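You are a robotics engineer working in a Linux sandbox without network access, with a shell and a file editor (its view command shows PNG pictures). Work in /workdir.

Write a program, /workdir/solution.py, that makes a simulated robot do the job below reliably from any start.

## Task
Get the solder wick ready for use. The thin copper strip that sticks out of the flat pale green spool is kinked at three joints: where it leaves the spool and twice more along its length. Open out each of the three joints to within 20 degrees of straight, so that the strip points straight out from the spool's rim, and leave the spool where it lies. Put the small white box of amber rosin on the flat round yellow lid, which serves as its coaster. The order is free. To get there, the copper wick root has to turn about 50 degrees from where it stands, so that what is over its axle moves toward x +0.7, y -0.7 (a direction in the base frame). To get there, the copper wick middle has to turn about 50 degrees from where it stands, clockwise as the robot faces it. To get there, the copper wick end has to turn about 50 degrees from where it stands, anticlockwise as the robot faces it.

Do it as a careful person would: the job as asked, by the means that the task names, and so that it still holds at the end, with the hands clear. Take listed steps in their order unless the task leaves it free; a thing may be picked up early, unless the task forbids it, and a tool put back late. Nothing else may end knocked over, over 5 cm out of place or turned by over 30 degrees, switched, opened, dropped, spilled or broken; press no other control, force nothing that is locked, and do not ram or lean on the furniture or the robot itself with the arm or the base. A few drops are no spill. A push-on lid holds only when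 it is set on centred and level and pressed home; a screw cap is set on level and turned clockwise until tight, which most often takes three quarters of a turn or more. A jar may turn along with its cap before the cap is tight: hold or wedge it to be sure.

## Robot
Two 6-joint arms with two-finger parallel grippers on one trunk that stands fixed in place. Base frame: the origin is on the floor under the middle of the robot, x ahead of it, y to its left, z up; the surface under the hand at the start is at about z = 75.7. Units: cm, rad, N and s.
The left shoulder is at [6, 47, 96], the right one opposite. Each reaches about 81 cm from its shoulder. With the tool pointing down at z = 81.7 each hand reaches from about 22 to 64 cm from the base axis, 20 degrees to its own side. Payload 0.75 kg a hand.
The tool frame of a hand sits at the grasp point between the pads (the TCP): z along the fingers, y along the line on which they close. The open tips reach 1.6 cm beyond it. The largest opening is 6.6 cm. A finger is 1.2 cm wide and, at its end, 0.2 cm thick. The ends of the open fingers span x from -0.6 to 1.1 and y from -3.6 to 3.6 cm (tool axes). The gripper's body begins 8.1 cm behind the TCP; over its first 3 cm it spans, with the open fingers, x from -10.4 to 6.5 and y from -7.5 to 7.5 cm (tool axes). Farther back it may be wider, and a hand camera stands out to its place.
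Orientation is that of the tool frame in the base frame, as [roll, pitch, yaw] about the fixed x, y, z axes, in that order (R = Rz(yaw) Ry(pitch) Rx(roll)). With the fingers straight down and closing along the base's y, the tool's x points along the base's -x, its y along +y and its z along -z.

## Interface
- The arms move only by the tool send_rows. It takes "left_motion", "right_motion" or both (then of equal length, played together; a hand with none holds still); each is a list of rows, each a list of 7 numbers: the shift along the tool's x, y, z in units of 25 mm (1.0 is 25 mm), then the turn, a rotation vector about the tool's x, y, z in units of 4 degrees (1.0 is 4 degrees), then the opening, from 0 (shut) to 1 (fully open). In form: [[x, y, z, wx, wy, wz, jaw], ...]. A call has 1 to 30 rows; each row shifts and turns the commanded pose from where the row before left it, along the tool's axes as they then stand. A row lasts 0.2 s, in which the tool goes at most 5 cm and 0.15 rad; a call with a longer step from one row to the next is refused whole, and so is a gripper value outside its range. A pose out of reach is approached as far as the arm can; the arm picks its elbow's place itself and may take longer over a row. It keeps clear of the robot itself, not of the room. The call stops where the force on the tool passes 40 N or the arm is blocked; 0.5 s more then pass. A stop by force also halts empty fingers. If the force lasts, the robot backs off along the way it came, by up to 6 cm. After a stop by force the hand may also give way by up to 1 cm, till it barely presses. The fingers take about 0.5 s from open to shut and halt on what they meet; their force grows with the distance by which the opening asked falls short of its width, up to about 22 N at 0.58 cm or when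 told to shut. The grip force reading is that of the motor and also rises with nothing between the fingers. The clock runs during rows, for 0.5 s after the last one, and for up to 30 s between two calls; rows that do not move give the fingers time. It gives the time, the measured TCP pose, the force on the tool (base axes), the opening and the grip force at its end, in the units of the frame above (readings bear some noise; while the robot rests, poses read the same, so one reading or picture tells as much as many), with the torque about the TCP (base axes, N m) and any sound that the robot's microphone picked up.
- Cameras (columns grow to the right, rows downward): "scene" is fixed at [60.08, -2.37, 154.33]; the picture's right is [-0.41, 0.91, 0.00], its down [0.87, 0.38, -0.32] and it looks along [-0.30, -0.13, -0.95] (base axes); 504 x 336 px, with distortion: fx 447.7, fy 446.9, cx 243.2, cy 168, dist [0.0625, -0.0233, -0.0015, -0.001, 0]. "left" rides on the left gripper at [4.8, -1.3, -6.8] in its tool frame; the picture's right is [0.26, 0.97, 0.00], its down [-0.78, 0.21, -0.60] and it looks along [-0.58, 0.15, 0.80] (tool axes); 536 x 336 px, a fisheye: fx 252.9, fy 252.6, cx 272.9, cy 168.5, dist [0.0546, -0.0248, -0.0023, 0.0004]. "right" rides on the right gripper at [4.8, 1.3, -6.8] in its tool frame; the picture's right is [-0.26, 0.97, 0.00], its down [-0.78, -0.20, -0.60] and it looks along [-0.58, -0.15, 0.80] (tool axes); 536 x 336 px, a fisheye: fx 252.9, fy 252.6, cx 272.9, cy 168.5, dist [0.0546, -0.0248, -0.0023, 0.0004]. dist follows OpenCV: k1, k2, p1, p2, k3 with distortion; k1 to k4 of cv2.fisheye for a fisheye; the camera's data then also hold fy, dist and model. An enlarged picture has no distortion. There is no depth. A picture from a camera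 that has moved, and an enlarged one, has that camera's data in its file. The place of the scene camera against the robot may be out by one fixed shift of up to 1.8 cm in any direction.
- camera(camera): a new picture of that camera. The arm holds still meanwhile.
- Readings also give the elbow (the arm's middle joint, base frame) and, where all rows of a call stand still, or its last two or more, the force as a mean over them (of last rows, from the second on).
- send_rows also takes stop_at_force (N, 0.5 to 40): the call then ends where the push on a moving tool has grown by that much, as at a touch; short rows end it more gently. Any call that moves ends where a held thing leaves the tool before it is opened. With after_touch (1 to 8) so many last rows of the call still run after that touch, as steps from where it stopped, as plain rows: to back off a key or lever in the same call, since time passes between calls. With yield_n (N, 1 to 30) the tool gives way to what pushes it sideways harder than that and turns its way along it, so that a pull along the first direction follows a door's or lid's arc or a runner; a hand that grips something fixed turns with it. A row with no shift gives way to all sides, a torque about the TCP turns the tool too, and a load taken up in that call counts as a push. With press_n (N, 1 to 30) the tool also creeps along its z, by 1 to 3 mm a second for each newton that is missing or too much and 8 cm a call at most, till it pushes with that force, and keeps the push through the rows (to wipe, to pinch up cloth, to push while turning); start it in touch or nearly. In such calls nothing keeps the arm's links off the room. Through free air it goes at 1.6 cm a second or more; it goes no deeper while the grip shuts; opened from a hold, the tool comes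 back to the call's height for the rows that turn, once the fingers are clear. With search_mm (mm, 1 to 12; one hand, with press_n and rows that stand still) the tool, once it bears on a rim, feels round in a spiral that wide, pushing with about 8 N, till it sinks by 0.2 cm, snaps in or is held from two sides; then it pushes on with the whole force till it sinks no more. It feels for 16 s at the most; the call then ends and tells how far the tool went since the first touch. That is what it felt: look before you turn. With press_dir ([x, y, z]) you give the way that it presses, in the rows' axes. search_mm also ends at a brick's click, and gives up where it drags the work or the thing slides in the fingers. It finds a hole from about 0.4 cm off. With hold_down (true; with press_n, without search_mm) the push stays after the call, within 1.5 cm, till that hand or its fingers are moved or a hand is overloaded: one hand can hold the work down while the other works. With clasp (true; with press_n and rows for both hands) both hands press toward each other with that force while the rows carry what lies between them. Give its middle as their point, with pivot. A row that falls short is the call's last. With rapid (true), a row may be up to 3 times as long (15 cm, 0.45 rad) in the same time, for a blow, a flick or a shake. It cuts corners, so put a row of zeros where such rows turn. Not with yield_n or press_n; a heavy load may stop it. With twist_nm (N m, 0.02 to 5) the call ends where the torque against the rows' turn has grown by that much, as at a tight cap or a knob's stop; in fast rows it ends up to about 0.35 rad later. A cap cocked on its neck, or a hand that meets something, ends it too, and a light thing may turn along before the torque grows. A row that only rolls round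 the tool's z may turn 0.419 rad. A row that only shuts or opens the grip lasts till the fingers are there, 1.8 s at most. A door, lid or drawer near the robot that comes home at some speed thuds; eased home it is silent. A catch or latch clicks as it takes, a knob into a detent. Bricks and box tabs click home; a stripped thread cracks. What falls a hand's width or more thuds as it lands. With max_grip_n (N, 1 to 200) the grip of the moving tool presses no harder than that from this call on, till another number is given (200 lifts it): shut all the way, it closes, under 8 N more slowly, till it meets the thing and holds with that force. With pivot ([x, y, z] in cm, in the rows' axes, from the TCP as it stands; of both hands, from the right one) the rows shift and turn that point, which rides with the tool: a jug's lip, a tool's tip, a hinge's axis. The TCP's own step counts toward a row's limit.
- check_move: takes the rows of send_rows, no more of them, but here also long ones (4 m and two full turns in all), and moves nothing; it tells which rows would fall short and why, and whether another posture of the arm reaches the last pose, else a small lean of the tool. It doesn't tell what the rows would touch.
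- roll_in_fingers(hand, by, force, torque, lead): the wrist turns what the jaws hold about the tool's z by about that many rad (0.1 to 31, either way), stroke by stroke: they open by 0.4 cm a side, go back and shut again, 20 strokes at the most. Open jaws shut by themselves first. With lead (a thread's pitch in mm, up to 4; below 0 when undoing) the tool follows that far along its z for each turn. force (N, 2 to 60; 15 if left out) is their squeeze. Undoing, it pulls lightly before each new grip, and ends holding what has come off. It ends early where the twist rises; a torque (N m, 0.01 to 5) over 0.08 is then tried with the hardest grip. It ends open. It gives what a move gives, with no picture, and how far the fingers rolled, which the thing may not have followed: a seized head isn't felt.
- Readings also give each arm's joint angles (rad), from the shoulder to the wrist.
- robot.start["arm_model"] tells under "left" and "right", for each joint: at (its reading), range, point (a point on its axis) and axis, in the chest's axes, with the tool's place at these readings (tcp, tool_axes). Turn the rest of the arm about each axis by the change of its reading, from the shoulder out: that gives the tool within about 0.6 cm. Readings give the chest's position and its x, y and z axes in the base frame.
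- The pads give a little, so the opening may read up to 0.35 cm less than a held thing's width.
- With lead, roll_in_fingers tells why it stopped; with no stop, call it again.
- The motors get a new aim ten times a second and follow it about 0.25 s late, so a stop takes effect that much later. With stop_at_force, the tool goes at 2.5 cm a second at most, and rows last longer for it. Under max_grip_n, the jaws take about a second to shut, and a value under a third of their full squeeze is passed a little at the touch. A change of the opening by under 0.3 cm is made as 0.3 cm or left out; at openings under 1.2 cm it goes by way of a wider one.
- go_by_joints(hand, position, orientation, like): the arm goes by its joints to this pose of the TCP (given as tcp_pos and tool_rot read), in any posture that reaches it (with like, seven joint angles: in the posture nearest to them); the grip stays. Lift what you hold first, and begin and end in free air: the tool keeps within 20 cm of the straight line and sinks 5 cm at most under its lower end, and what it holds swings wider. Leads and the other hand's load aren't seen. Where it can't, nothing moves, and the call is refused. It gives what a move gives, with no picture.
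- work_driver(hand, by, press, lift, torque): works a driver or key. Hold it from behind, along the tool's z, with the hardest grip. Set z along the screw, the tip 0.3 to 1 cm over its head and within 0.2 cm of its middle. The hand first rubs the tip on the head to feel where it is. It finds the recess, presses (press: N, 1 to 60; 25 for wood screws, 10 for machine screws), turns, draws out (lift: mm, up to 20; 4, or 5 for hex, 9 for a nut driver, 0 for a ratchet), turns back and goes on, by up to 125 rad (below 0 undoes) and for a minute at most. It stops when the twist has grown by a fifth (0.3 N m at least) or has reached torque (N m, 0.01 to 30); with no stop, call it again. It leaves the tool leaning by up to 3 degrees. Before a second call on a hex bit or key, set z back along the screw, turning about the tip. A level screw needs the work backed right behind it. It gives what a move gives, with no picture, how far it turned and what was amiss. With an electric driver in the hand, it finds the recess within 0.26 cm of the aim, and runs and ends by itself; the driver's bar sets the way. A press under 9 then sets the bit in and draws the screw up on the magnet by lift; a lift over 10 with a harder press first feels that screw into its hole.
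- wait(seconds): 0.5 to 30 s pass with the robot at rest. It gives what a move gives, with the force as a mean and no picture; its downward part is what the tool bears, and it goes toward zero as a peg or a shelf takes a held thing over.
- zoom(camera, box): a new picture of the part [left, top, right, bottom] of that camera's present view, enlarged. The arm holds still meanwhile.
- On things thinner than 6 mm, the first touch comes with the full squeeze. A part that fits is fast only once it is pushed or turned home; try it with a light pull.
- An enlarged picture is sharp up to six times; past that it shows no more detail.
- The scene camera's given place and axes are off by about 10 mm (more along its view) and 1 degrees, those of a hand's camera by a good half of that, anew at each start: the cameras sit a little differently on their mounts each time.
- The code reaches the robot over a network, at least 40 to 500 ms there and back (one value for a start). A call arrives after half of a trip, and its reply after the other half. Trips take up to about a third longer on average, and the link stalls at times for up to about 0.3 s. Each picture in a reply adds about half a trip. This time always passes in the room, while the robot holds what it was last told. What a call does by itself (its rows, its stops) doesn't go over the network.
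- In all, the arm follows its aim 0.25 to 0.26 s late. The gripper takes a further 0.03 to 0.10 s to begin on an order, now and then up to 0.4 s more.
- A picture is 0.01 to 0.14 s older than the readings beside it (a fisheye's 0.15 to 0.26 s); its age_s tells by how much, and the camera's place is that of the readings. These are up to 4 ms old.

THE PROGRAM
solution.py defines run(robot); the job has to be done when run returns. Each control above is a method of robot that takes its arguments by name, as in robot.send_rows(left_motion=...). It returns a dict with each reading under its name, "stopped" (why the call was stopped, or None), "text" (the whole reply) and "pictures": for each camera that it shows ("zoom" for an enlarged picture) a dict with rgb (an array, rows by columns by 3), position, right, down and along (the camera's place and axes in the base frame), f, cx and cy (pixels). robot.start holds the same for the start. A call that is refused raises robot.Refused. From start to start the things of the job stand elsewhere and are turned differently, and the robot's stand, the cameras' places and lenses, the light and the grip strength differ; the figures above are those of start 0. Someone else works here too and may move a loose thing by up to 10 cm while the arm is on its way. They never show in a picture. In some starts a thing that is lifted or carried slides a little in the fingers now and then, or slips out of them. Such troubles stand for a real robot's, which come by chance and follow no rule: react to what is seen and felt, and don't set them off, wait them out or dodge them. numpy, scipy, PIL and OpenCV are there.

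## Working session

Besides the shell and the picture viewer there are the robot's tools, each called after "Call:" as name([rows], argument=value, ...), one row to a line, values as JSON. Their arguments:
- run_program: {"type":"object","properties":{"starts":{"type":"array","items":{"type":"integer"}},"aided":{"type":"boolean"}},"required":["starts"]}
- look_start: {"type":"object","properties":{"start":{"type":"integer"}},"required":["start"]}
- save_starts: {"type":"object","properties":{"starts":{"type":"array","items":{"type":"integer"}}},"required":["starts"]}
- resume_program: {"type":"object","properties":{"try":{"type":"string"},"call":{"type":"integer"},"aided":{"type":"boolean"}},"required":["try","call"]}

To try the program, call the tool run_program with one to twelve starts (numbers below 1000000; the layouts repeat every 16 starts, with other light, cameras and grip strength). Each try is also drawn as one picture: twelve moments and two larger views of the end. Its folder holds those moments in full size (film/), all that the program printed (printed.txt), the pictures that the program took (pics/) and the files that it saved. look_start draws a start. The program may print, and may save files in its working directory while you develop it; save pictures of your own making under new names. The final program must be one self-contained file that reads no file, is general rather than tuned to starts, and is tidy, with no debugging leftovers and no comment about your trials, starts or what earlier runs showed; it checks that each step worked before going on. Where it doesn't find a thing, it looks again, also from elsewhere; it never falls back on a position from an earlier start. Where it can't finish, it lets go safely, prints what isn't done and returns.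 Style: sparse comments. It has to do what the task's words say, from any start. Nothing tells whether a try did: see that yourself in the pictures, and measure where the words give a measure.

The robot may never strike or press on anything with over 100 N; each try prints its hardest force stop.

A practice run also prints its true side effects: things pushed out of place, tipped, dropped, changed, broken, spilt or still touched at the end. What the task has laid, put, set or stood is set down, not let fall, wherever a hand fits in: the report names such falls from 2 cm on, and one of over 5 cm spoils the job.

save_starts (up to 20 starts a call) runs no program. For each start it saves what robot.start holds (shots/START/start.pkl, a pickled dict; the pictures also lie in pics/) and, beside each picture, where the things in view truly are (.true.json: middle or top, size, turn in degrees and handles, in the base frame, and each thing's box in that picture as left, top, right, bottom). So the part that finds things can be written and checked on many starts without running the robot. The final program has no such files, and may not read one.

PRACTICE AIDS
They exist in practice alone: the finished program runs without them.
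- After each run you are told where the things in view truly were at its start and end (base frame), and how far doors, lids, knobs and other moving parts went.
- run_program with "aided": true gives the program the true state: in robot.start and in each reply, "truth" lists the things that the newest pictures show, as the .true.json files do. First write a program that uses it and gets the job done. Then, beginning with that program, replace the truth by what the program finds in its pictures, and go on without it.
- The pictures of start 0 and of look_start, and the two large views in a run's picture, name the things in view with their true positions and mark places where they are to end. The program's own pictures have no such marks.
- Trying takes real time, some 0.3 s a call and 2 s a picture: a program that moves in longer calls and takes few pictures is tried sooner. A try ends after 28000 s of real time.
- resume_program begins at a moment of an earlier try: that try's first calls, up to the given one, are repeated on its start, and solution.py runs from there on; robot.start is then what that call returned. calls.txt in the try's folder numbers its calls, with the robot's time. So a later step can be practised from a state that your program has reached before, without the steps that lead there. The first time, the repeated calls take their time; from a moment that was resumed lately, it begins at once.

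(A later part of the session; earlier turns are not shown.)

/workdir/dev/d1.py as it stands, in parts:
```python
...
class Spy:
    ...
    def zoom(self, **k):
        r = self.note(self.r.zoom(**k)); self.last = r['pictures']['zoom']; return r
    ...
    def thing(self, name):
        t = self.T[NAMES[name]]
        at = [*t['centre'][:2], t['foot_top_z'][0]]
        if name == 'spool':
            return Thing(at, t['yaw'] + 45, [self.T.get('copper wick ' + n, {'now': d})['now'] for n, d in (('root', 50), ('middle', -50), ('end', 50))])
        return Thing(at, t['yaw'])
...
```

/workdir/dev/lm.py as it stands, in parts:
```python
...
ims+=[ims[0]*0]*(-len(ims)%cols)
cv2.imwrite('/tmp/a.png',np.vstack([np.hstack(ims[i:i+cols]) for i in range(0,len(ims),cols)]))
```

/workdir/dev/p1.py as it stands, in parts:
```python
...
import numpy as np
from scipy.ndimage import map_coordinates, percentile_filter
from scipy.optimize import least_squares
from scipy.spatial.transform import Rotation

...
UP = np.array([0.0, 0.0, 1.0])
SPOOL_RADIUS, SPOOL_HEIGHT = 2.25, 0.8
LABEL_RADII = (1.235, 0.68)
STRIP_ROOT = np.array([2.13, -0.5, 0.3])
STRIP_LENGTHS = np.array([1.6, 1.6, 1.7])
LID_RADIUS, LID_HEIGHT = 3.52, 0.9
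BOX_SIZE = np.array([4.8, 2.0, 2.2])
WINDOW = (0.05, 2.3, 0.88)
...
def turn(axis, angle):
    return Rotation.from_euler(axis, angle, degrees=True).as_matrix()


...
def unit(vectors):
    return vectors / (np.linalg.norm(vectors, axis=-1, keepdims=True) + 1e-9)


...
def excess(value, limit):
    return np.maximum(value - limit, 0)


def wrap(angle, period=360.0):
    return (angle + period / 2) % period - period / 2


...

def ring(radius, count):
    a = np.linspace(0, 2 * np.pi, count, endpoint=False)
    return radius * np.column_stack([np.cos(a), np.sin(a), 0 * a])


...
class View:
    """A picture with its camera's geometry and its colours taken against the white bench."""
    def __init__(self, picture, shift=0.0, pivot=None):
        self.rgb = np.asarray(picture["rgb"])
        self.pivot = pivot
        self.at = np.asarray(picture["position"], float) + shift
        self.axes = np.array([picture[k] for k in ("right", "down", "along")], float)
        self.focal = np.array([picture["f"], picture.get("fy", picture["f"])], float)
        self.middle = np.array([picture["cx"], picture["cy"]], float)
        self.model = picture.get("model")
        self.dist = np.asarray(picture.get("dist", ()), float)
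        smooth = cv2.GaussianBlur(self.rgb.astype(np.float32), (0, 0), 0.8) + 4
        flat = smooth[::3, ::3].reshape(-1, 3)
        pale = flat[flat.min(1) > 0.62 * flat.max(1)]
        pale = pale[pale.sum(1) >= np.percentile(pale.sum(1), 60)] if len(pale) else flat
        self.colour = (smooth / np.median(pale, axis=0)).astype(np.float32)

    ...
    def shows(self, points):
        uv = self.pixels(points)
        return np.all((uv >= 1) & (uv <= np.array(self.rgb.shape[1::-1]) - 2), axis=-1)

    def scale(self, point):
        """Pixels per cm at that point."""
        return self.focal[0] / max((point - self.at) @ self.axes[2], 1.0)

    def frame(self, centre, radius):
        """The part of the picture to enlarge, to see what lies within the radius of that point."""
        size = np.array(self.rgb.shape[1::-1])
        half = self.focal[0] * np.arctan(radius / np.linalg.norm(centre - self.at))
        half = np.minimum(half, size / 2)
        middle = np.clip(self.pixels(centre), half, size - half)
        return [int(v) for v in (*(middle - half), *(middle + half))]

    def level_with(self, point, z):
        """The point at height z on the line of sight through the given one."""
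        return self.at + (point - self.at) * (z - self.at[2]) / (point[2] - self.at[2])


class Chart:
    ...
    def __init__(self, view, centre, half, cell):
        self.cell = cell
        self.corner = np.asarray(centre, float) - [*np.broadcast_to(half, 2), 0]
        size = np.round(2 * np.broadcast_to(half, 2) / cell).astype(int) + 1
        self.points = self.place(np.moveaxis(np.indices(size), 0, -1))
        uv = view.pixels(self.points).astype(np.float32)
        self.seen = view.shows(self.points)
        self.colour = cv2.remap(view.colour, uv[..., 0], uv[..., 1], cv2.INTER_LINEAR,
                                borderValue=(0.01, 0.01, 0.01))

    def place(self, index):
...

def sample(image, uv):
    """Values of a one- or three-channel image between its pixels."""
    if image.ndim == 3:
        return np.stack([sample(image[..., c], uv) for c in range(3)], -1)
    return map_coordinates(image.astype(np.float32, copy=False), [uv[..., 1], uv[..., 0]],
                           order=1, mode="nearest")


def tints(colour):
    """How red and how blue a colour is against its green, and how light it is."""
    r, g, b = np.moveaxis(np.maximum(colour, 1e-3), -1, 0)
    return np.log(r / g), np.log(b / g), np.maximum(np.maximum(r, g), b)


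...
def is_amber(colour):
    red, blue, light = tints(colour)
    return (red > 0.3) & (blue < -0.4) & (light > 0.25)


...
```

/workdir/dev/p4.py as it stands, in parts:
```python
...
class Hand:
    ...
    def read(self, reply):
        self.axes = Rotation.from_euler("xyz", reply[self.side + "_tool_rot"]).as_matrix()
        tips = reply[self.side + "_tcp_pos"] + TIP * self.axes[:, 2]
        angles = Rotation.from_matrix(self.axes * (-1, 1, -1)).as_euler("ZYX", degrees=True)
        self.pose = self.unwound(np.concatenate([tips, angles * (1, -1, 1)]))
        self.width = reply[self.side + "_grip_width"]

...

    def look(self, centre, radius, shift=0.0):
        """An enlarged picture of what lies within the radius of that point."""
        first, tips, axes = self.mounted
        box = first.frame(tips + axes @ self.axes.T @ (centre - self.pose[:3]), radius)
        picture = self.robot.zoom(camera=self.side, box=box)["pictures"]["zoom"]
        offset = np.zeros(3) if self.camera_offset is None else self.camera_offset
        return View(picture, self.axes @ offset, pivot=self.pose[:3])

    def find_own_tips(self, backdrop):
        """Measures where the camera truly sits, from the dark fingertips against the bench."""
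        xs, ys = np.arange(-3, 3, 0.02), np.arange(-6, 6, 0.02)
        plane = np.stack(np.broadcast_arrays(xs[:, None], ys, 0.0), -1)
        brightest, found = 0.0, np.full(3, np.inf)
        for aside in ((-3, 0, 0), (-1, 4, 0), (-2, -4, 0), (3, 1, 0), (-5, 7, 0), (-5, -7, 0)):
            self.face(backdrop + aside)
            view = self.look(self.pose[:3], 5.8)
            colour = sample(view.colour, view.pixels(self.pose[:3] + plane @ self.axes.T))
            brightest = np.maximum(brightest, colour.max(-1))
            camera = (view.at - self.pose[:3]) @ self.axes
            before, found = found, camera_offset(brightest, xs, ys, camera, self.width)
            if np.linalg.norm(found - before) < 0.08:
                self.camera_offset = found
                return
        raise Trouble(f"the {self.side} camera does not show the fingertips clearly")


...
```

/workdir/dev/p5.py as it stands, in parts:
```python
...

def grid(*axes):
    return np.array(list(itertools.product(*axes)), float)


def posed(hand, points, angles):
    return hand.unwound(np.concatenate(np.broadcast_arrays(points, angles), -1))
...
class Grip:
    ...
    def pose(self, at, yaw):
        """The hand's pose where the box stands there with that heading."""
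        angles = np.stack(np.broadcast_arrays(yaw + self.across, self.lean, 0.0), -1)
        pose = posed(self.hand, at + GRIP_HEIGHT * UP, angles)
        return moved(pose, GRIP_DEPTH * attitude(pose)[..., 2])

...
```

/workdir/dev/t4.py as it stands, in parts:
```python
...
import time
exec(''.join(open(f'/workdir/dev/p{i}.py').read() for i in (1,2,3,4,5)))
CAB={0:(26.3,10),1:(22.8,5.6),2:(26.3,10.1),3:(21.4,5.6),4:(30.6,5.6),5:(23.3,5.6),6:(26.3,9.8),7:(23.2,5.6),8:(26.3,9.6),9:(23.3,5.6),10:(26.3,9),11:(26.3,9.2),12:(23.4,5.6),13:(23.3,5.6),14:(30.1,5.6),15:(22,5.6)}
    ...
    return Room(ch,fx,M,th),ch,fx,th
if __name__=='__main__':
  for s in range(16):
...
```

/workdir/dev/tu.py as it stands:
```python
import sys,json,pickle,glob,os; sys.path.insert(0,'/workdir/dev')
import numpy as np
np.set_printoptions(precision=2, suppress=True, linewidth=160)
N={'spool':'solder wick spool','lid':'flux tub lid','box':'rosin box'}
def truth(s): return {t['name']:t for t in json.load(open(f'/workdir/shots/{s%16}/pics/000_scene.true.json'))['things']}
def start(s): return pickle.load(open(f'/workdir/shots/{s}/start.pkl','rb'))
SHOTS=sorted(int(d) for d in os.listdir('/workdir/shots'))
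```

```bash
cd /workdir; python3 - <<'EOF'
p='/workdir/dev/p1.py'; s=open(p).read()
a=s.index('def sample('); b=s.index('def tints(')
s=s[:a]+'''def sample(image, uv, outside=None):
    """The image's values at these (column, row) places between its pixels."""
    flat = np.asarray(uv, np.float32).reshape(-1, 2)
    block = np.resize(flat, (len(flat) // 1024 + 1, 1024, 2))
    border = cv2.BORDER_REPLICATE if outside is None else cv2.BORDER_CONSTANT
    values = cv2.remap(np.asarray(image, np.float32), block, None, cv2.INTER_LINEAR,
                       borderMode=border, borderValue=(outside or 0,) * 3)
    return values.reshape(-1, *image.shape[2:])[:len(flat)].reshape(*uv.shape[:-1], *image.shape[2:])


'''+s[b:]
s=s.replace('''        uv = view.pixels(self.points).astype(np.float32)
        self.seen = view.shows(self.points)
        self.colour = cv2.remap(view.colour, uv[..., 0], uv[..., 1], cv2.INTER_LINEAR,
                                borderValue=(0.01, 0.01, 0.01))
''','''        self.seen = view.shows(self.points)
        self.colour = sample(view.colour, view.pixels(self.points), 0.01)
''')
s=s.replace('''from scipy.ndimage import map_coordinates, percentile_filter
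from scipy.optimize import least_squares
''','''from scipy.ndimage import percentile_filter
from scipy.optimize import differential_evolution
''')
s=s.replace('''        self.pivot = pivot
''','''        self.pivot = pivot
        self.hidden = np.zeros(self.rgb.shape[:2], np.uint8)
''')
s=s.replace('''    def level_with(self, point, z):
        """The point at height z on the line of sight through the given one."""
        return self.at + (point - self.at) * (z - self.at[2]) / (point[2] - self.at[2])
''','''    def hide(self, points):
        """Leaves out of all fits what lies behind the hull of these points."""
        hull = cv2.convexHull(np.clip(self.pixels(points), -9000, 9000).astype(np.int32))
        cv2.fillConvexPoly(self.hidden, hull, 1)
''')
s=s.replace('''def ring(radius, count):
    a = np.linspace(0, 2 * np.pi, count, endpoint=False)
    return radius * np.column_stack([np.cos(a), np.sin(a), 0 * a])
''','''def ring(radius, count, height=0.0):
    a = np.linspace(0, 2 * np.pi, count, endpoint=False)
    return np.column_stack([radius * np.cos(a), radius * np.sin(a), np.full(count, height)])


def grid(*axes):
    return np.array(list(itertools.product(*axes)), float)
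''')
open(p,'w').write(s)
p='/workdir/dev/p5.py'; s=open(p).read()
s=s.replace('''def grid(*axes):
    return np.array(list(itertools.product(*axes)), float)


''','')
open(p,'w').write(s)
p='/workdir/dev/p4.py'; s=open(p).read()
a=s.index('    def look(self'); b=s.index('    def find_own_tips')
s=s[:a]+'''    def look(self, centre, radius, load=None):
        """An enlarged picture of what lies within the radius of that point."""
        first, tips, axes = self.mounted
        box = first.frame(tips + axes @ self.axes.T @ (centre - self.pose[:3]), radius)
        return self.view(self.robot.zoom(camera=self.side, box=box)["pictures"]["zoom"], load)

    def view(self, picture, load=None):
        offset = np.zeros(3) if self.camera_offset is None else self.camera_offset
        view = View(picture, self.axes @ offset, self.pose[:3])
        inner = self.width / 2 - 0.08
        finger = [(x * (0.58 + 0.29 * up), y, 0.06 - up) for up in (0, 5.5) for x in (-1, 1)
                  for y in (inner, inner + 0.3 + 0.42 * up)]
        for part in (finger, np.multiply(finger, (1, -1, 1)), *([] if load is None else [load])):
            view.hide(self.pose[:3] + part @ self.axes.T)
        return view

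'''+s[b:]
open(p,'w').write(s)
EOF
cat > dev/p3.py <<'EOF'


# ---------------------------------------------------------------- things
# A thing is measured by laying a model of its edges over the picture. A state of the model is
# [x, y, z, yaw, tilt about x, tilt about y]; the tilts take up the error of a hand's readings.

class Thing:
    """Where a thing stands: the middle of its underside, its heading and the strip's kinks."""

    def __init__(self, at, yaw=0.0, kinks=(0.0, 0.0, 0.0)):
        self.at, self.yaw, self.kinks = np.array(at, float), yaw, np.array(kinks, float)

    def place(self, points):
        return self.at + np.asarray(points, float) @ turn("z", self.yaw).T


def strip_joints(kinks):
    """The strip's three joints and its end, in the spool's axes."""
    slopes = np.radians(np.cumsum(kinks, -1))
    steps = np.stack([np.cos(slopes), 0 * slopes, np.sin(slopes)], -1) * STRIP_LENGTHS[:, None]
    return STRIP_ROOT + np.concatenate([0 * steps[..., :1, :], np.cumsum(steps, -2)], -2)


def along_strip(kinks, lengths):
    joints, marks = strip_joints(kinks), np.cumsum([0, *STRIP_LENGTHS])
    return np.stack([np.interp(lengths, marks, joints[:, k]) for k in range(3)], -1)


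def pieces(corners, count):
    """The lines between successive corners, each cut into pieces: (..., piece, its two ends, 3)."""
    a, b = corners[..., :-1, None, None, :], corners[..., 1:, None, None, :]
    parts = (np.arange(count)[:, None, None] + np.array([[0], [1]])) / count
    return (a + (b - a) * parts).reshape(*corners.shape[:-2], -1, 2, 3)


def circle(radius, height, count=48):
    points = ring(1.0014 * radius, count, height)
    return pieces(np.vstack([points, points[:1]]), 1)


class Match:
    """Scores states of a model by the contrast across its edges, and searches for the best one."""

    def __init__(self, view, image, guess):
        self.view, self.scale = view, view.scale(guess.at)
        self.image = np.array(image, np.float32)
        self.image[view.hidden > 0] = np.nan

    @staticmethod
    def axes(states):
        return Rotation.from_euler("zxy", states[:, 3:6], degrees=True).as_matrix()

    def camera(self, states):
        """Where the camera is, in the model's axes."""
        return np.einsum("nij,ni->nj", self.axes(states), self.view.at - states[:, :3])

    def pixels(self, states, points):
        points = points.reshape(len(points), -1, 3) @ self.axes(states).transpose(0, 2, 1)
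        return self.view.pixels(states[:, None, :3] + points)

    def beside(self, states, edges, *offsets):
        """The image's mean along each edge, at each of these distances (cm) to its left."""
        ends = self.pixels(states, edges if edges.ndim == 4 else edges[None])
        a, run = ends[:, ::2], ends[:, 1::2] - ends[:, ::2]
        points = a + run * np.array([1 / 6, 1 / 2, 5 / 6])[:, None, None, None]
        left = unit(run)[..., ::-1] * (self.scale, -self.scale)
        return [sample(self.image, points + offset * left, np.nan).mean(0) for offset in offsets]

    def step(self, states, edges, width):
        width = max(width, 1.2 / self.scale)
        left, right = self.beside(states, edges, width, -width)
        return np.nan_to_num(left - right)

    @staticmethod
    def search(score, guess, spread, pull, tries, rounds=60):
        """The best state within about the spread of the guess; pull holds each value toward it."""
        free = spread > 0

        def loss(steps):
            states = np.tile(guess, (steps.shape[1], 1))
            states[:, free] += steps.T * spread[free]
            return np.broadcast_to(pull, guess.shape)[free] @ steps**2 - score(states)

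        steps = np.random.default_rng(0).normal(0, 1, (free.sum(), tries)).clip(-3, 3)
        steps[:, 0] = 0
        found = differential_evolution(
            loss, [(-3, 3)] * free.sum(), init=steps.T[np.argsort(loss(steps))[:60]], maxiter=rounds, tol=0,
            recombination=0.9, polish=False, updating="deferred", vectorized=True, seed=0)
        state = guess.copy()
        state[free] += found.x * spread[free]
        return state

    def fit(self, score, guess, doubt, yaw_doubt, coarse):
        """State and score of the best fit, from wide and blunt to narrow and sharp."""
        loose = self.view.pivot is not None
        state = np.array([*guess.at, guess.yaw, 0, 0], float)
        spread = np.array([doubt, doubt, 0.6 * loose, yaw_doubt, 2.5 * loose, 2.5 * loose])
        pull = np.array([0.002, 0.002, 0.004, 0.002 * (yaw_doubt < 30), 0.006, 0.006])
        state = self.search(lambda s: score(s, coarse), state, spread, pull, 2500, 25)
        for width in (coarse / 3, 0.035):
            spread = np.array([width, width, width * loose, 10 * width * (yaw_doubt > 0), loose, loose]) * 2
            state = self.search(lambda s: score(s, width), state, spread, pull / 4, 200, 45)
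        return state, score(state[None], 0.06)[0]

    def thing(self, state, kinks=(0, 0, 0)):
        """The thing as it stands against the fingertips once the bench is taken as level."""
        at = state[:3]
        if self.view.pivot is not None:
            at = self.view.pivot + (at - self.view.pivot) @ turn("xy", state[4:6])
        return Thing(at, wrap(state[3]), kinks)


def measure_lid(view, guess, doubt):
    match = Match(view, np.clip(tints(view.colour)[1] / -0.5, 0, 1), guess)
    foot, top = circle(LID_RADIUS, 0.05), circle(LID_RADIUS - 0.05, LID_HEIGHT - 0.03)

    def score(states, width):
        near = match.camera(states) @ foot.mean(1).T > LID_RADIUS**2
        return match.step(states, np.where(near[..., None, None], foot, top), width).mean(1)

    state, quality = match.fit(score, Thing(guess.at), doubt, 0, 0.5)
    match.state, match.quality = state, quality
    return match.thing(state), match


def measure_box(view, guess, doubt, yaw_doubt):
    match = Match(view, np.log(view.colour), guess)
    amber = Match(view, is_amber(view.colour), guess)
    half = BOX_SIZE / 2
    edges, faces = [], []
    for axis, first, second in itertools.product(range(3), (-1, 1), (-1, 1)):
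        normals = np.roll(np.eye(3), -axis, 0)[1:] * [[first], [second]]
        ends = (normals.sum(0) + np.outer((-1, 1), np.eye(3)[axis]) + UP) * half
        count = round(BOX_SIZE[axis] / 0.7)
        edges.append(pieces(ends, count))
        faces += [normals] * count
    near, far, side = WINDOW
    rim = np.array([(near, -side), (far, -side), (far, side), (near, side), (near, -side)])
    edges.append(pieces(np.column_stack([rim, np.full(5, BOX_SIZE[2])]), 3))
    edges, faces = np.vstack(edges), np.array(faces + [(UP, UP)] * 12)
    top = grid((0.6, 1.2, 1.8), (-0.4, 0.4), [BOX_SIZE[2] - 0.1])
    top = np.vstack([top, top * (-1, 1, 1)])

    def score(states, width):
        facing = np.einsum("efk,nk->nef", faces, match.camera(states) - half * UP) > np.abs(faces) @ half
        strength = np.linalg.norm(match.step(states, edges, width), axis=-1)
        outline = np.average(strength / (strength + 0.1 + 0.4 * width), 1, facing.any(-1))
        window = np.nan_to_num(sample(amber.image, amber.pixels(states, top[None]), 0))
        return outline + 0.25 * (window[:, :6] - window[:, 6:]).mean(1)

    state, quality = match.fit(score, guess, doubt, yaw_doubt, 0.2)
    match.state, match.quality, match.edges = state, quality, edges
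    return match.thing(state), match


def measure_spool(view, guess, doubt, yaw_doubt):
    red, blue, _ = tints(view.colour)
    label = Match(view, np.clip(red / -0.3, 0, 1), guess)
    outer, inner = (circle(radius, SPOOL_HEIGHT) for radius in LABEL_RADII)
    edges = np.vstack([outer[:, ::-1], inner[::2]])
    state, quality = label.fit(lambda s, width: label.step(s, edges, width).mean(1), guess, doubt, 0, 0.27)

    copper = Match(view, np.clip((red - 0.3 * blue) / 0.6, 0, 1), guess)

    def score(states, width):
        joints = strip_joints(np.diff(states[:, 6:], prepend=0))
        offsets = (-0.14 - width, -width / 2, width / 2, 0.14 + width)
        out_right, right, left, out_left = copper.beside(states, pieces(joints, 4), *offsets)
        ridge = np.nan_to_num((left + right) / 2 - np.maximum(out_left, out_right))
        return ridge.mean(1) - excess(-0.15, joints[..., 2]).sum(1)

    shape = np.array([*state, 25, 10, 25])
    shape = copper.search(lambda s: score(s, 0.16), shape, np.array([0] * 3 + [yaw_doubt, 0, 0, 22, 22, 25]), 0.003, 9000)
    shape = copper.search(lambda s: score(s, 0.1), shape, np.array([0] * 3 + [2, 0, 0, 5, 5, 5]), 0.001, 200)
    label.state, label.quality, label.strip = shape, quality, score(shape[None], 0.08)[0]
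    return label.thing(shape, np.diff(shape[6:], prepend=0)), label
EOF
cat > dev/t7.py <<'EOF'
from tu import *
import time
exec(''.join(open(f'/workdir/dev/p{i}.py').read() for i in (1,2,3,4,5)))
def tthing(d,name):
    T=d['truth']; t=T[N[name]]; at=[*t['centre'][:2],t['foot_top_z'][0]]
    if name=='spool': return Thing(at,t['yaw']+45,[T.get('copper wick '+n,{'now':x})['now'] for n,x in (('root',50),('middle',-50),('end',50))])
    return Thing(at,t['yaw'])
def getview(d):
    if 'side' not in d: return View(d['pic'])
    h=Hand.__new__(Hand); h.pose,h.axes,h.camera_offset,h.width=d['pose'],d['axes'],d['offset'],d['width']
    load=None
    if d['name']=='lid' and d['width']>1:
        b=tthing(d,'box'); w=d['width']; L=2.4 if w<3 else 1.0
        P=grid((-L-.5,L+.5),(-w/2-.2,w/2+.2),(-1.45-.4,1.1))@turn('z',d['pose'][3]).T-0.7*d['axes'][:,2]
        load=P@d['axes']
    return h.view(d['pic'],load)
def draw(v,m,name):
    im=v.rgb[:,:,::-1].copy(); im[v.hidden>0]=im[v.hidden>0]//2+np.uint8([60,0,0]); s=m.state[None]
    E={'lid':lambda:np.vstack([circle(LID_RADIUS,.05),circle(LID_RADIUS-.05,.87)]),'box':lambda:m.edges,'spool':lambda:np.vstack([circle(r,.8) for r in LABEL_RADII]+[pieces(strip_joints(np.diff(m.state[6:],prepend=0)),1)])}[name]()
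    P=m.pixels(s,E[None])[0].reshape(-1,2,2)
    for a,b in P: cv2.line(im,tuple((a*16).astype(int)),tuple((b*16).astype(int)),(255,0,255),1,cv2.LINE_AA,4)
    if name=='spool':
        for a in P[-3:].reshape(-1,2): cv2.circle(im,tuple(a.astype(int)),3,(255,255,0),1)
    return im
def tile(ims,cols,sz):
    out=[]
    for im,lab in ims:
        k=sz/max(im.shape[:2]); im=cv2.resize(im,None,fx=k,fy=k,interpolation=cv2.INTER_AREA); o=np.zeros((sz,sz,3),np.uint8); o[:im.shape[0],:im.shape[1]]=im[:sz,:sz]
        cv2.putText(o,lab,(3,14),0,.5,(0,0,255),1); out.append(o)
    out+=[out[0]*0]*(-len(out)%cols)
    cv2.imwrite('/tmp/a.png',np.vstack([np.hstack(out[i:i+cols]) for i in range(0,len(out),cols)]))
RUNS=['010_start0','010_start3']+[f'013_start{s}' for s in (2,8,12,13,15,26)]
if __name__=='__main__':
  name=sys.argv[1]; kinds=sys.argv[2].split(','); ims=[]
  for r in (RUNS if len(sys.argv)<4 else [RUNS[int(k)] for k in sys.argv[3].split(',')]):
    L=pickle.load(open(f'/workdir/runs/{r}/log.pkl','rb'))
    for i,d in enumerate(L):
        if d['name']!=name or d['kind'] not in kinds: continue
        v=getview(d); g=tthing(d,name); t=time.time(); sc='side' not in d
        th,m={'lid':lambda:measure_lid(v,g,1.3),'box':lambda:measure_box(v,g,1.3,60 if sc else 5),'spool':lambda:measure_spool(v,g,1.3,60 if sc else 5)}[name]()
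        print(r[9:],i,d['kind'][:5],th.at-g.at,'tilt',m.state[4:6].round(1),'q %.2f'%m.quality,*(['yaw %.1f'%wrap(th.yaw-g.yaw)] if name!='lid' else []),*(['%.2f'%m.strip,(th.kinks-g.kinks).round(0)] if name=='spool' else []),*(['%.1fs'%(time.time()-t)] if not ims else []))
        ims.append((draw(v,m,name),f"{r[9:]} {i} {d['kind']}"))
  tile(ims[:24],6 if len(ims)>12 else 4,290 if len(ims)>12 else 420)
EOF
cd dev; python3 t7.py spool gate,hover,near,after 0,1,4
```

```text
0 7 gate [0.21 0.15 0.36] tilt [3.  1.9] q 0.91 yaw -5.4 0.91 [  6.  -4. -13.] 0.3s
0 8 hover [0.25 0.25 0.29] tilt [2.8 2. ] q 0.90 yaw -5.3 0.91 [  5.  -6. -10.]
0 9 near [0.3  0.22 0.25] tilt [2.8 2.1] q 0.89 yaw -6.7 0.36 [  6.  18. -49.]
0 10 after [0.36 0.26 0.3 ] tilt [2.9 1.9] q 0.90 yaw -5.7 0.58 [10. -9. 12.]
0 11 hover [0.39 0.33 0.3 ] tilt [2.9 2.1] q 0.90 yaw -4.6 0.94 [ 11. -18.   4.]
0 12 near [0.45 0.3  0.23] tilt [2.9 2.2] q 0.88 yaw -5.6 0.61 [ 10. -17.  24.]
0 13 after [0.43 0.32 0.28] tilt [3.  2.1] q 0.90 yaw -5.5 0.97 [ 11. -13. -12.]
3 6 gate [0.04 0.27 0.48] tilt [-0.7 -0.3] q 0.85 yaw -0.5 0.91 [  4.  -2. -13.]
3 7 hover [0.05 0.29 0.36] tilt [-0.4 -0.3] q 0.86 yaw 0.1 0.90 [ 2. -1. -9.]
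3 8 near [0.04 0.32 0.33] tilt [-0.5 -0.6] q 0.85 yaw -0.7 0.18 [  2.   8. -35.]
3 9 after [0.03 0.24 0.32] tilt [-0.2 -0.5] q 0.84 yaw 0.4 0.73 [  3.  -6. -13.]
3 10 hover [0.07 0.18 0.3 ] tilt [-0.3 -0.1] q 0.84 yaw -0.6 0.93 [ 11. -14.  -6.]
3 11 near [-0.    0.27  0.28] tilt [-0.6 -0.3] q 0.80 yaw -0.4 0.66 [ 4. -5. -1.]
3 12 after [0.04 0.19 0.22] tilt [ 0.  -0.4] q 0.80 yaw -1.8 0.84 [  9.  -8. -10.]
12 6 gate [-0.27 -0.69 -0.04] tilt [4.4 4.8] q 0.85 yaw -6.0 0.93 [  6.  -3. -20.]
12 7 hover [-0.09 -0.64 -0.14] tilt [4.3 5.1] q 0.86 yaw -6.0 0.94 [  4.  -6. -17.]
12 8 near [-0.02 -0.68 -0.08] tilt [4.1 5.2] q 0.85 yaw -6.3 0.94 [  3.  -5. -14.]
12 9 after [-0.   -0.61 -0.08] tilt [4.5 4.7] q 0.83 yaw -5.9 0.91 [ 3. -7. -1.]
12 10 hover [-0.   -0.48 -0.08] tilt [4.6 4.9] q 0.82 yaw -5.8 0.91 [ 10. -19.   3.]
12 11 near [ 0.15 -0.56 -0.11] tilt [4.4 4.8] q 0.77 yaw -6.7 0.87 [ 7. -9. -2.]
12 12 after [ 0.09 -0.5  -0.1 ] tilt [4.8 5.1] q 0.79 yaw -6.7 0.90 [ 10. -14.   1.]
```

View /tmp/a.png

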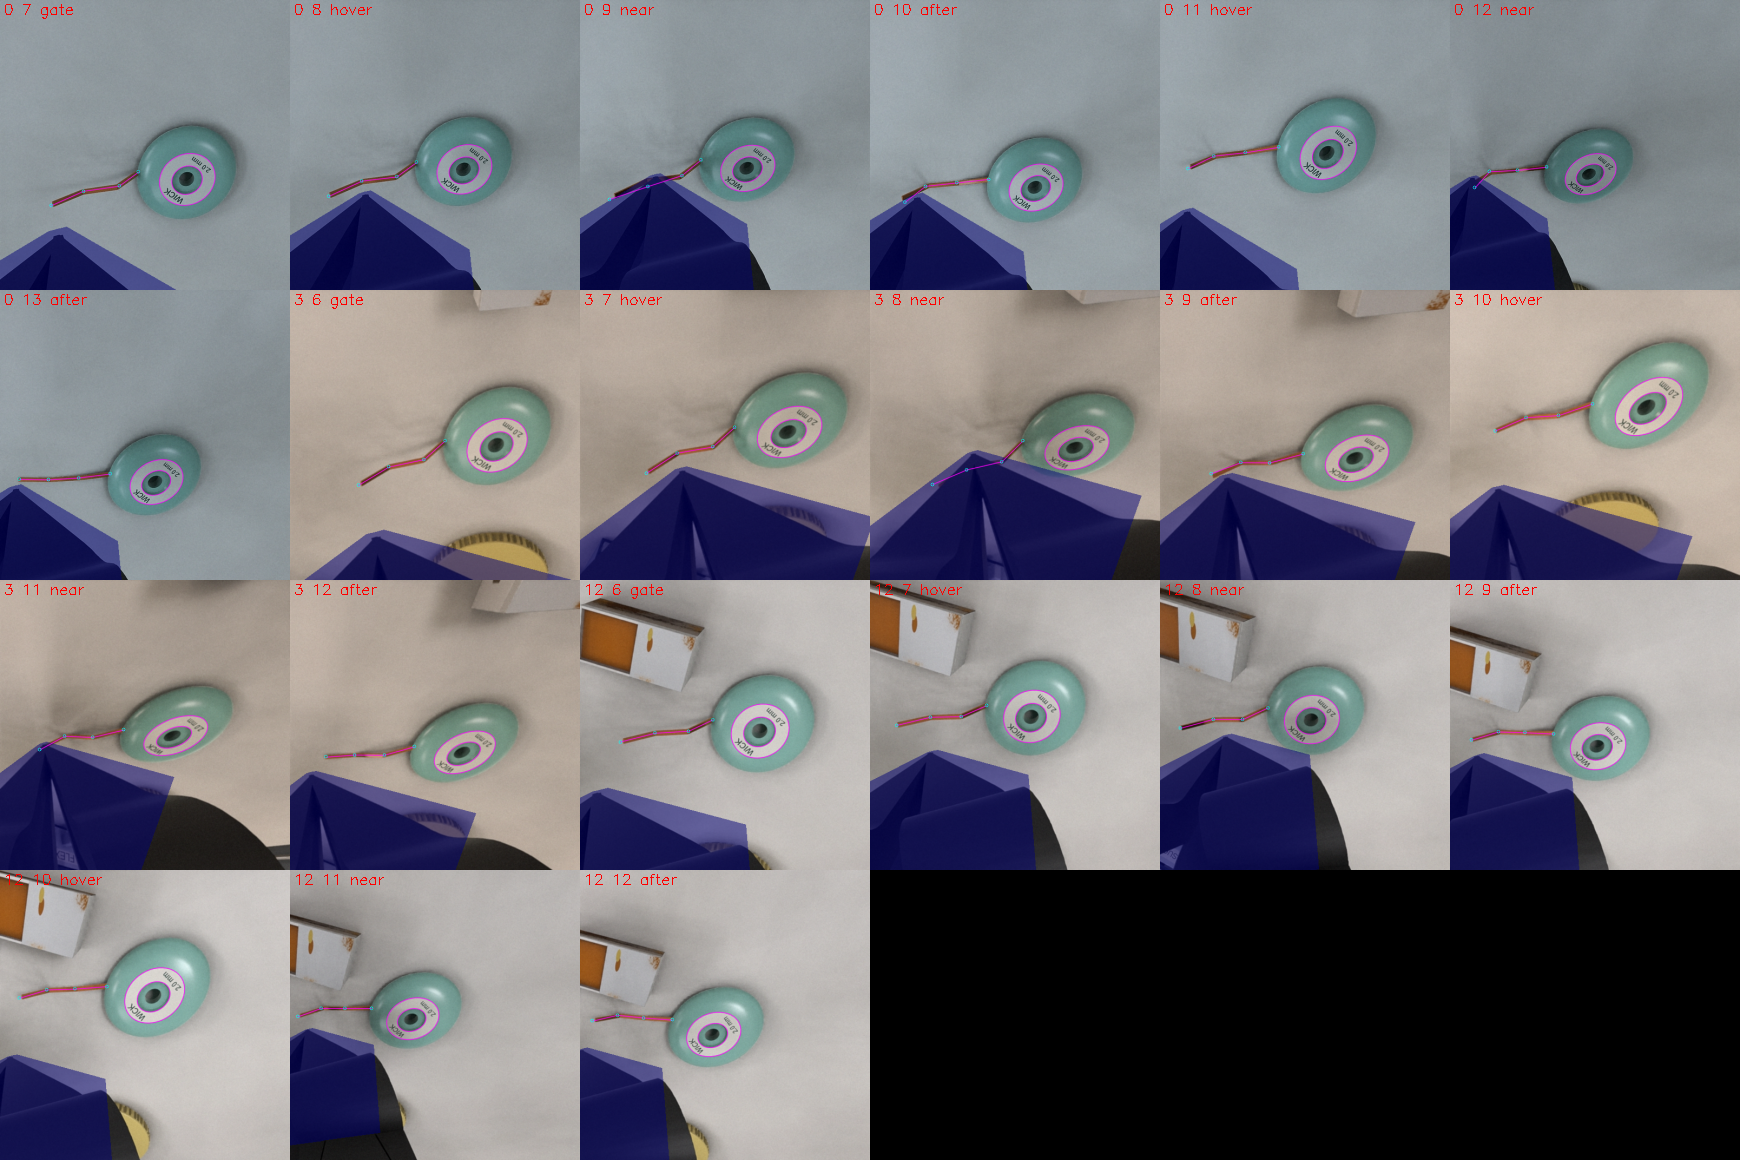

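```bash
cd /workdir/dev; ls; wc -l p*.py d1.py; cat p1.py
```

```text
d1.py
e1.py
e2.py
e3.py
e4.py
e5.py
e6.py
e7.py
lib0.py
lm.py
mk.sh
mont.py
p1.py
p2.py
p3.py
p4.py
p5.py
t1.py
t2.py
t3.py
t4.py
t5.py
t6.py
t7.py
tl.py
tu.py
  238 p1.py
   48 p2.py
  176 p3.py
  210 p4.py
  154 p5.py
  113 d1.py
  939 total
"""Presses the solder wick's strip flat and stands the rosin box on the yellow lid.

Lengths are in cm and angles in degrees, in the base frame, unless said otherwise.
"""
import itertools

import cv2
import numpy as np
from scipy.ndimage import percentile_filter
from scipy.optimize import differential_evolution
from scipy.spatial.transform import Rotation

BENCH = 75.0
UP = np.array([0.0, 0.0, 1.0])

SPOOL_RADIUS, SPOOL_HEIGHT = 2.25, 0.8
LABEL_RADII = (1.235, 0.68)
STRIP_ROOT = np.array([2.13, -0.5, 0.3])
STRIP_LENGTHS = np.array([1.6, 1.6, 1.7])
LID_RADIUS, LID_HEIGHT = 3.52, 0.9
BOX_SIZE = np.array([4.8, 2.0, 2.2])
WINDOW = (0.05, 2.3, 0.88)


class Trouble(Exception):
    """A step did not work out; the job goes on from a fresh look."""


def turn(axis, angle):
    return Rotation.from_euler(axis, angle, degrees=True).as_matrix()


def heading(angle):
    return np.array([np.cos(np.radians(angle)), np.sin(np.radians(angle)), 0.0])


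def bearing(vectors):
    return np.degrees(np.arctan2(vectors[..., 1], vectors[..., 0]))


def unit(vectors):
    return vectors / (np.linalg.norm(vectors, axis=-1, keepdims=True) + 1e-9)


def angle_between(a, b):
    return np.degrees(np.arccos(np.clip(np.sum(a * b, -1), -1, 1)))


def excess(value, limit):
    return np.maximum(value - limit, 0)


def wrap(angle, period=360.0):
    return (angle + period / 2) % period - period / 2


def apart(a, b):
    return float(np.hypot(a[0] - b[0], a[1] - b[1]))


def ring(radius, count, height=0.0):
    a = np.linspace(0, 2 * np.pi, count, endpoint=False)
    return np.column_stack([radius * np.cos(a), radius * np.sin(a), np.full(count, height)])


def grid(*axes):
    return np.array(list(itertools.product(*axes)), float)


# ---------------------------------------------------------------- pictures

class View:
    """A picture with its camera's geometry and its colours taken against the white bench."""

    def __init__(self, picture, shift=0.0, pivot=None):
        self.rgb = np.asarray(picture["rgb"])
        self.pivot = pivot
        self.hidden = np.zeros(self.rgb.shape[:2], np.uint8)
        self.at = np.asarray(picture["position"], float) + shift
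        self.axes = np.array([picture[k] for k in ("right", "down", "along")], float)
        self.focal = np.array([picture["f"], picture.get("fy", picture["f"])], float)
        self.middle = np.array([picture["cx"], picture["cy"]], float)
        self.model = picture.get("model")
        self.dist = np.asarray(picture.get("dist", ()), float)
        smooth = cv2.GaussianBlur(self.rgb.astype(np.float32), (0, 0), 0.8) + 4
        flat = smooth[::3, ::3].reshape(-1, 3)
        pale = flat[flat.min(1) > 0.62 * flat.max(1)]
        pale = pale[pale.sum(1) >= np.percentile(pale.sum(1), 60)] if len(pale) else flat
        self.colour = (smooth / np.median(pale, axis=0)).astype(np.float32)

    def pixels(self, points):
        c = (np.asarray(points, float) - self.at) @ self.axes.T
        depth = np.maximum(c[..., 2], 1e-3)
        x, y = c[..., 0] / depth, c[..., 1] / depth
        k, r2 = self.dist, x * x + y * y
        if self.model == "fisheye":
            r = np.sqrt(r2) + 1e-9
            t = np.arctan(r)
            s = t * (1 + k[0] * t**2 + k[1] * t**4 + k[2] * t**6 + k[3] * t**8) / r
            x, y = x * s, y * s
        elif len(k):
            r2 = np.minimum(r2, 1.5)
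            s = 1 + k[0] * r2 + k[1] * r2**2 + k[4] * r2**3
            x, y = (x * s + 2 * k[2] * x * y + k[3] * (r2 + 2 * x * x),
                    y * s + 2 * k[3] * x * y + k[2] * (r2 + 2 * y * y))
        return np.stack([x, y], -1) * self.focal + self.middle

    def shows(self, points):
        uv = self.pixels(points)
        return np.all((uv >= 1) & (uv <= np.array(self.rgb.shape[1::-1]) - 2), axis=-1)

    def scale(self, point):
        """Pixels per cm at that point."""
        return self.focal[0] / max((point - self.at) @ self.axes[2], 1.0)

    def frame(self, centre, radius):
        """The part of the picture to enlarge, to see what lies within the radius of that point."""
        size = np.array(self.rgb.shape[1::-1])
        half = self.focal[0] * np.arctan(radius / np.linalg.norm(centre - self.at))
        half = np.minimum(half, size / 2)
        middle = np.clip(self.pixels(centre), half, size - half)
        return [int(v) for v in (*(middle - half), *(middle + half))]

    def hide(self, points):
        """Leaves out of all fits what lies behind the hull of these points."""
        hull = cv2.convexHull(np.clip(self.pixels(points), -9000, 9000).astype(np.int32))
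        cv2.fillConvexPoly(self.hidden, hull, 1)


class Chart:
    """A view redrawn to scale on a level plane; rows run along x, columns along y."""

    def __init__(self, view, centre, half, cell):
        self.cell = cell
        self.corner = np.asarray(centre, float) - [*np.broadcast_to(half, 2), 0]
        size = np.round(2 * np.broadcast_to(half, 2) / cell).astype(int) + 1
        self.points = self.place(np.moveaxis(np.indices(size), 0, -1))
        self.seen = view.shows(self.points)
        self.colour = sample(view.colour, view.pixels(self.points), 0.01)

    def place(self, index):
        index = np.asarray(index, float)
        return self.corner + self.cell * np.concatenate([index, 0 * index[..., :1]], -1)

    def read(self, image, points):
        return sample(image, ((points - self.corner) / self.cell)[..., 1::-1])

    def disc(self, radius):
        n = 2 * max(1, round(radius / self.cell)) + 1
        return cv2.getStructuringElement(cv2.MORPH_ELLIPSE, (n, n))

    def morph(self, mask, operation, radius):
        return cv2.morphologyEx(mask.astype(np.uint8), operation, self.disc(radius)) > 0

    def blobs(self, mask, least, most):
        """Middle, area and mask of each patch whose area (cm²) lies between the limits."""
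        count, labels, stats, middles = cv2.connectedComponentsWithStats(mask.astype(np.uint8))
        areas = stats[:, cv2.CC_STAT_AREA] * self.cell**2
        return [(self.place(middles[i][::-1]), areas[i], labels == i)
                for i in range(1, count) if least <= areas[i] <= most]


def sample(image, uv, outside=None):
    """The image's values at these (column, row) places between its pixels."""
    flat = np.asarray(uv, np.float32).reshape(-1, 2)
    block = np.resize(flat, (len(flat) // 1024 + 1, 1024, 2))
    border = cv2.BORDER_REPLICATE if outside is None else cv2.BORDER_CONSTANT
    values = cv2.remap(np.asarray(image, np.float32), block, None, cv2.INTER_LINEAR,
                       borderMode=border, borderValue=(outside or 0,) * 3)
    return values.reshape(-1, *image.shape[2:])[:len(flat)].reshape(*uv.shape[:-1], *image.shape[2:])


def tints(colour):
    """How red and how blue a colour is against its green, and how light it is."""
    r, g, b = np.moveaxis(np.maximum(colour, 1e-3), -1, 0)
    return np.log(r / g), np.log(b / g), np.maximum(np.maximum(r, g), b)


def is_green(colour):
    red, blue, light = tints(colour)
    return (red < -0.12) & (blue < 0.1 - 0.1 * red) & (blue > 0.75 * red) & (light > 0.35)


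def is_yellow(colour):
    red, blue, light = tints(colour)
    return (blue < -0.27) & (red > -0.1) & (red < -0.42 * blue) & (light > 0.35)


def is_amber(colour):
    red, blue, light = tints(colour)
    return (red > 0.3) & (blue < -0.4) & (light > 0.25)


def is_copper(colour):
    red, blue, light = tints(colour)
    return (red > 0.13) & (red - blue > 0.25) & (red > -0.42 * blue) & (light > 0.16)


def is_blue(colour):
    red, blue, _ = tints(colour)
    return (red < -0.6) & (blue > 0.12)


def is_bench(colour):
    red, blue, light = tints(colour)
    return (np.abs(red) < 0.12) & (np.abs(blue) < 0.16) & (light > 0.45)


def filled(mask):
    outlines, _ = cv2.findContours(mask.astype(np.uint8), cv2.RETR_EXTERNAL, cv2.CHAIN_APPROX_NONE)
    return cv2.drawContours(np.zeros(mask.shape, np.uint8), outlines, -1, 1, -1) > 0


def spot_things(view):
    """Rough places of the spool, the lid and the box's amber window, or None for each not seen."""
    chart = Chart(view, (47, 0, BENCH + 1), (25, 42), 0.15)
    colour = chart.colour
    bench, blue = is_bench(colour), is_blue(colour)

    def best(candidates, radius, area):
        scored = []
        for middle, size, flaw in candidates:
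            round_it = middle + ring(radius, 24)
            flaw += abs(np.log(size / area)) + 3 * chart.read(blue, round_it).mean()
            flaw += 1 - chart.read(bench, round_it).mean()
            scored.append((flaw, middle))
        flaw, middle = min(scored, key=lambda s: s[0], default=(np.inf, None))
        return middle if flaw < 1.3 else None

    green = is_green(colour)
    spools = [(middle, size, 3 * abs(green[mask].mean() - 0.78)) for middle, size, mask
              in chart.blobs(filled(chart.morph(green, cv2.MORPH_CLOSE, 0.3)), 8, 30)]
    yellow = chart.morph(is_yellow(colour), cv2.MORPH_OPEN, 0.45)
    lids = [(middle, size, 5 * colour[chart.morph(mask, cv2.MORPH_ERODE, 0.6)][:, 2].std())
            for middle, size, mask in chart.blobs(yellow, 18, 75)]
    amber = chart.morph(is_amber(colour), cv2.MORPH_OPEN, 0.45)
    windows = [(middle, size, 0) for middle, size, _ in chart.blobs(amber, 1.3, 10)]
    return {"spool": best(spools, 3.2, 16), "lid": best(lids, 4.8, 40), "box": best(windows, 2.4, 3.8)}
```

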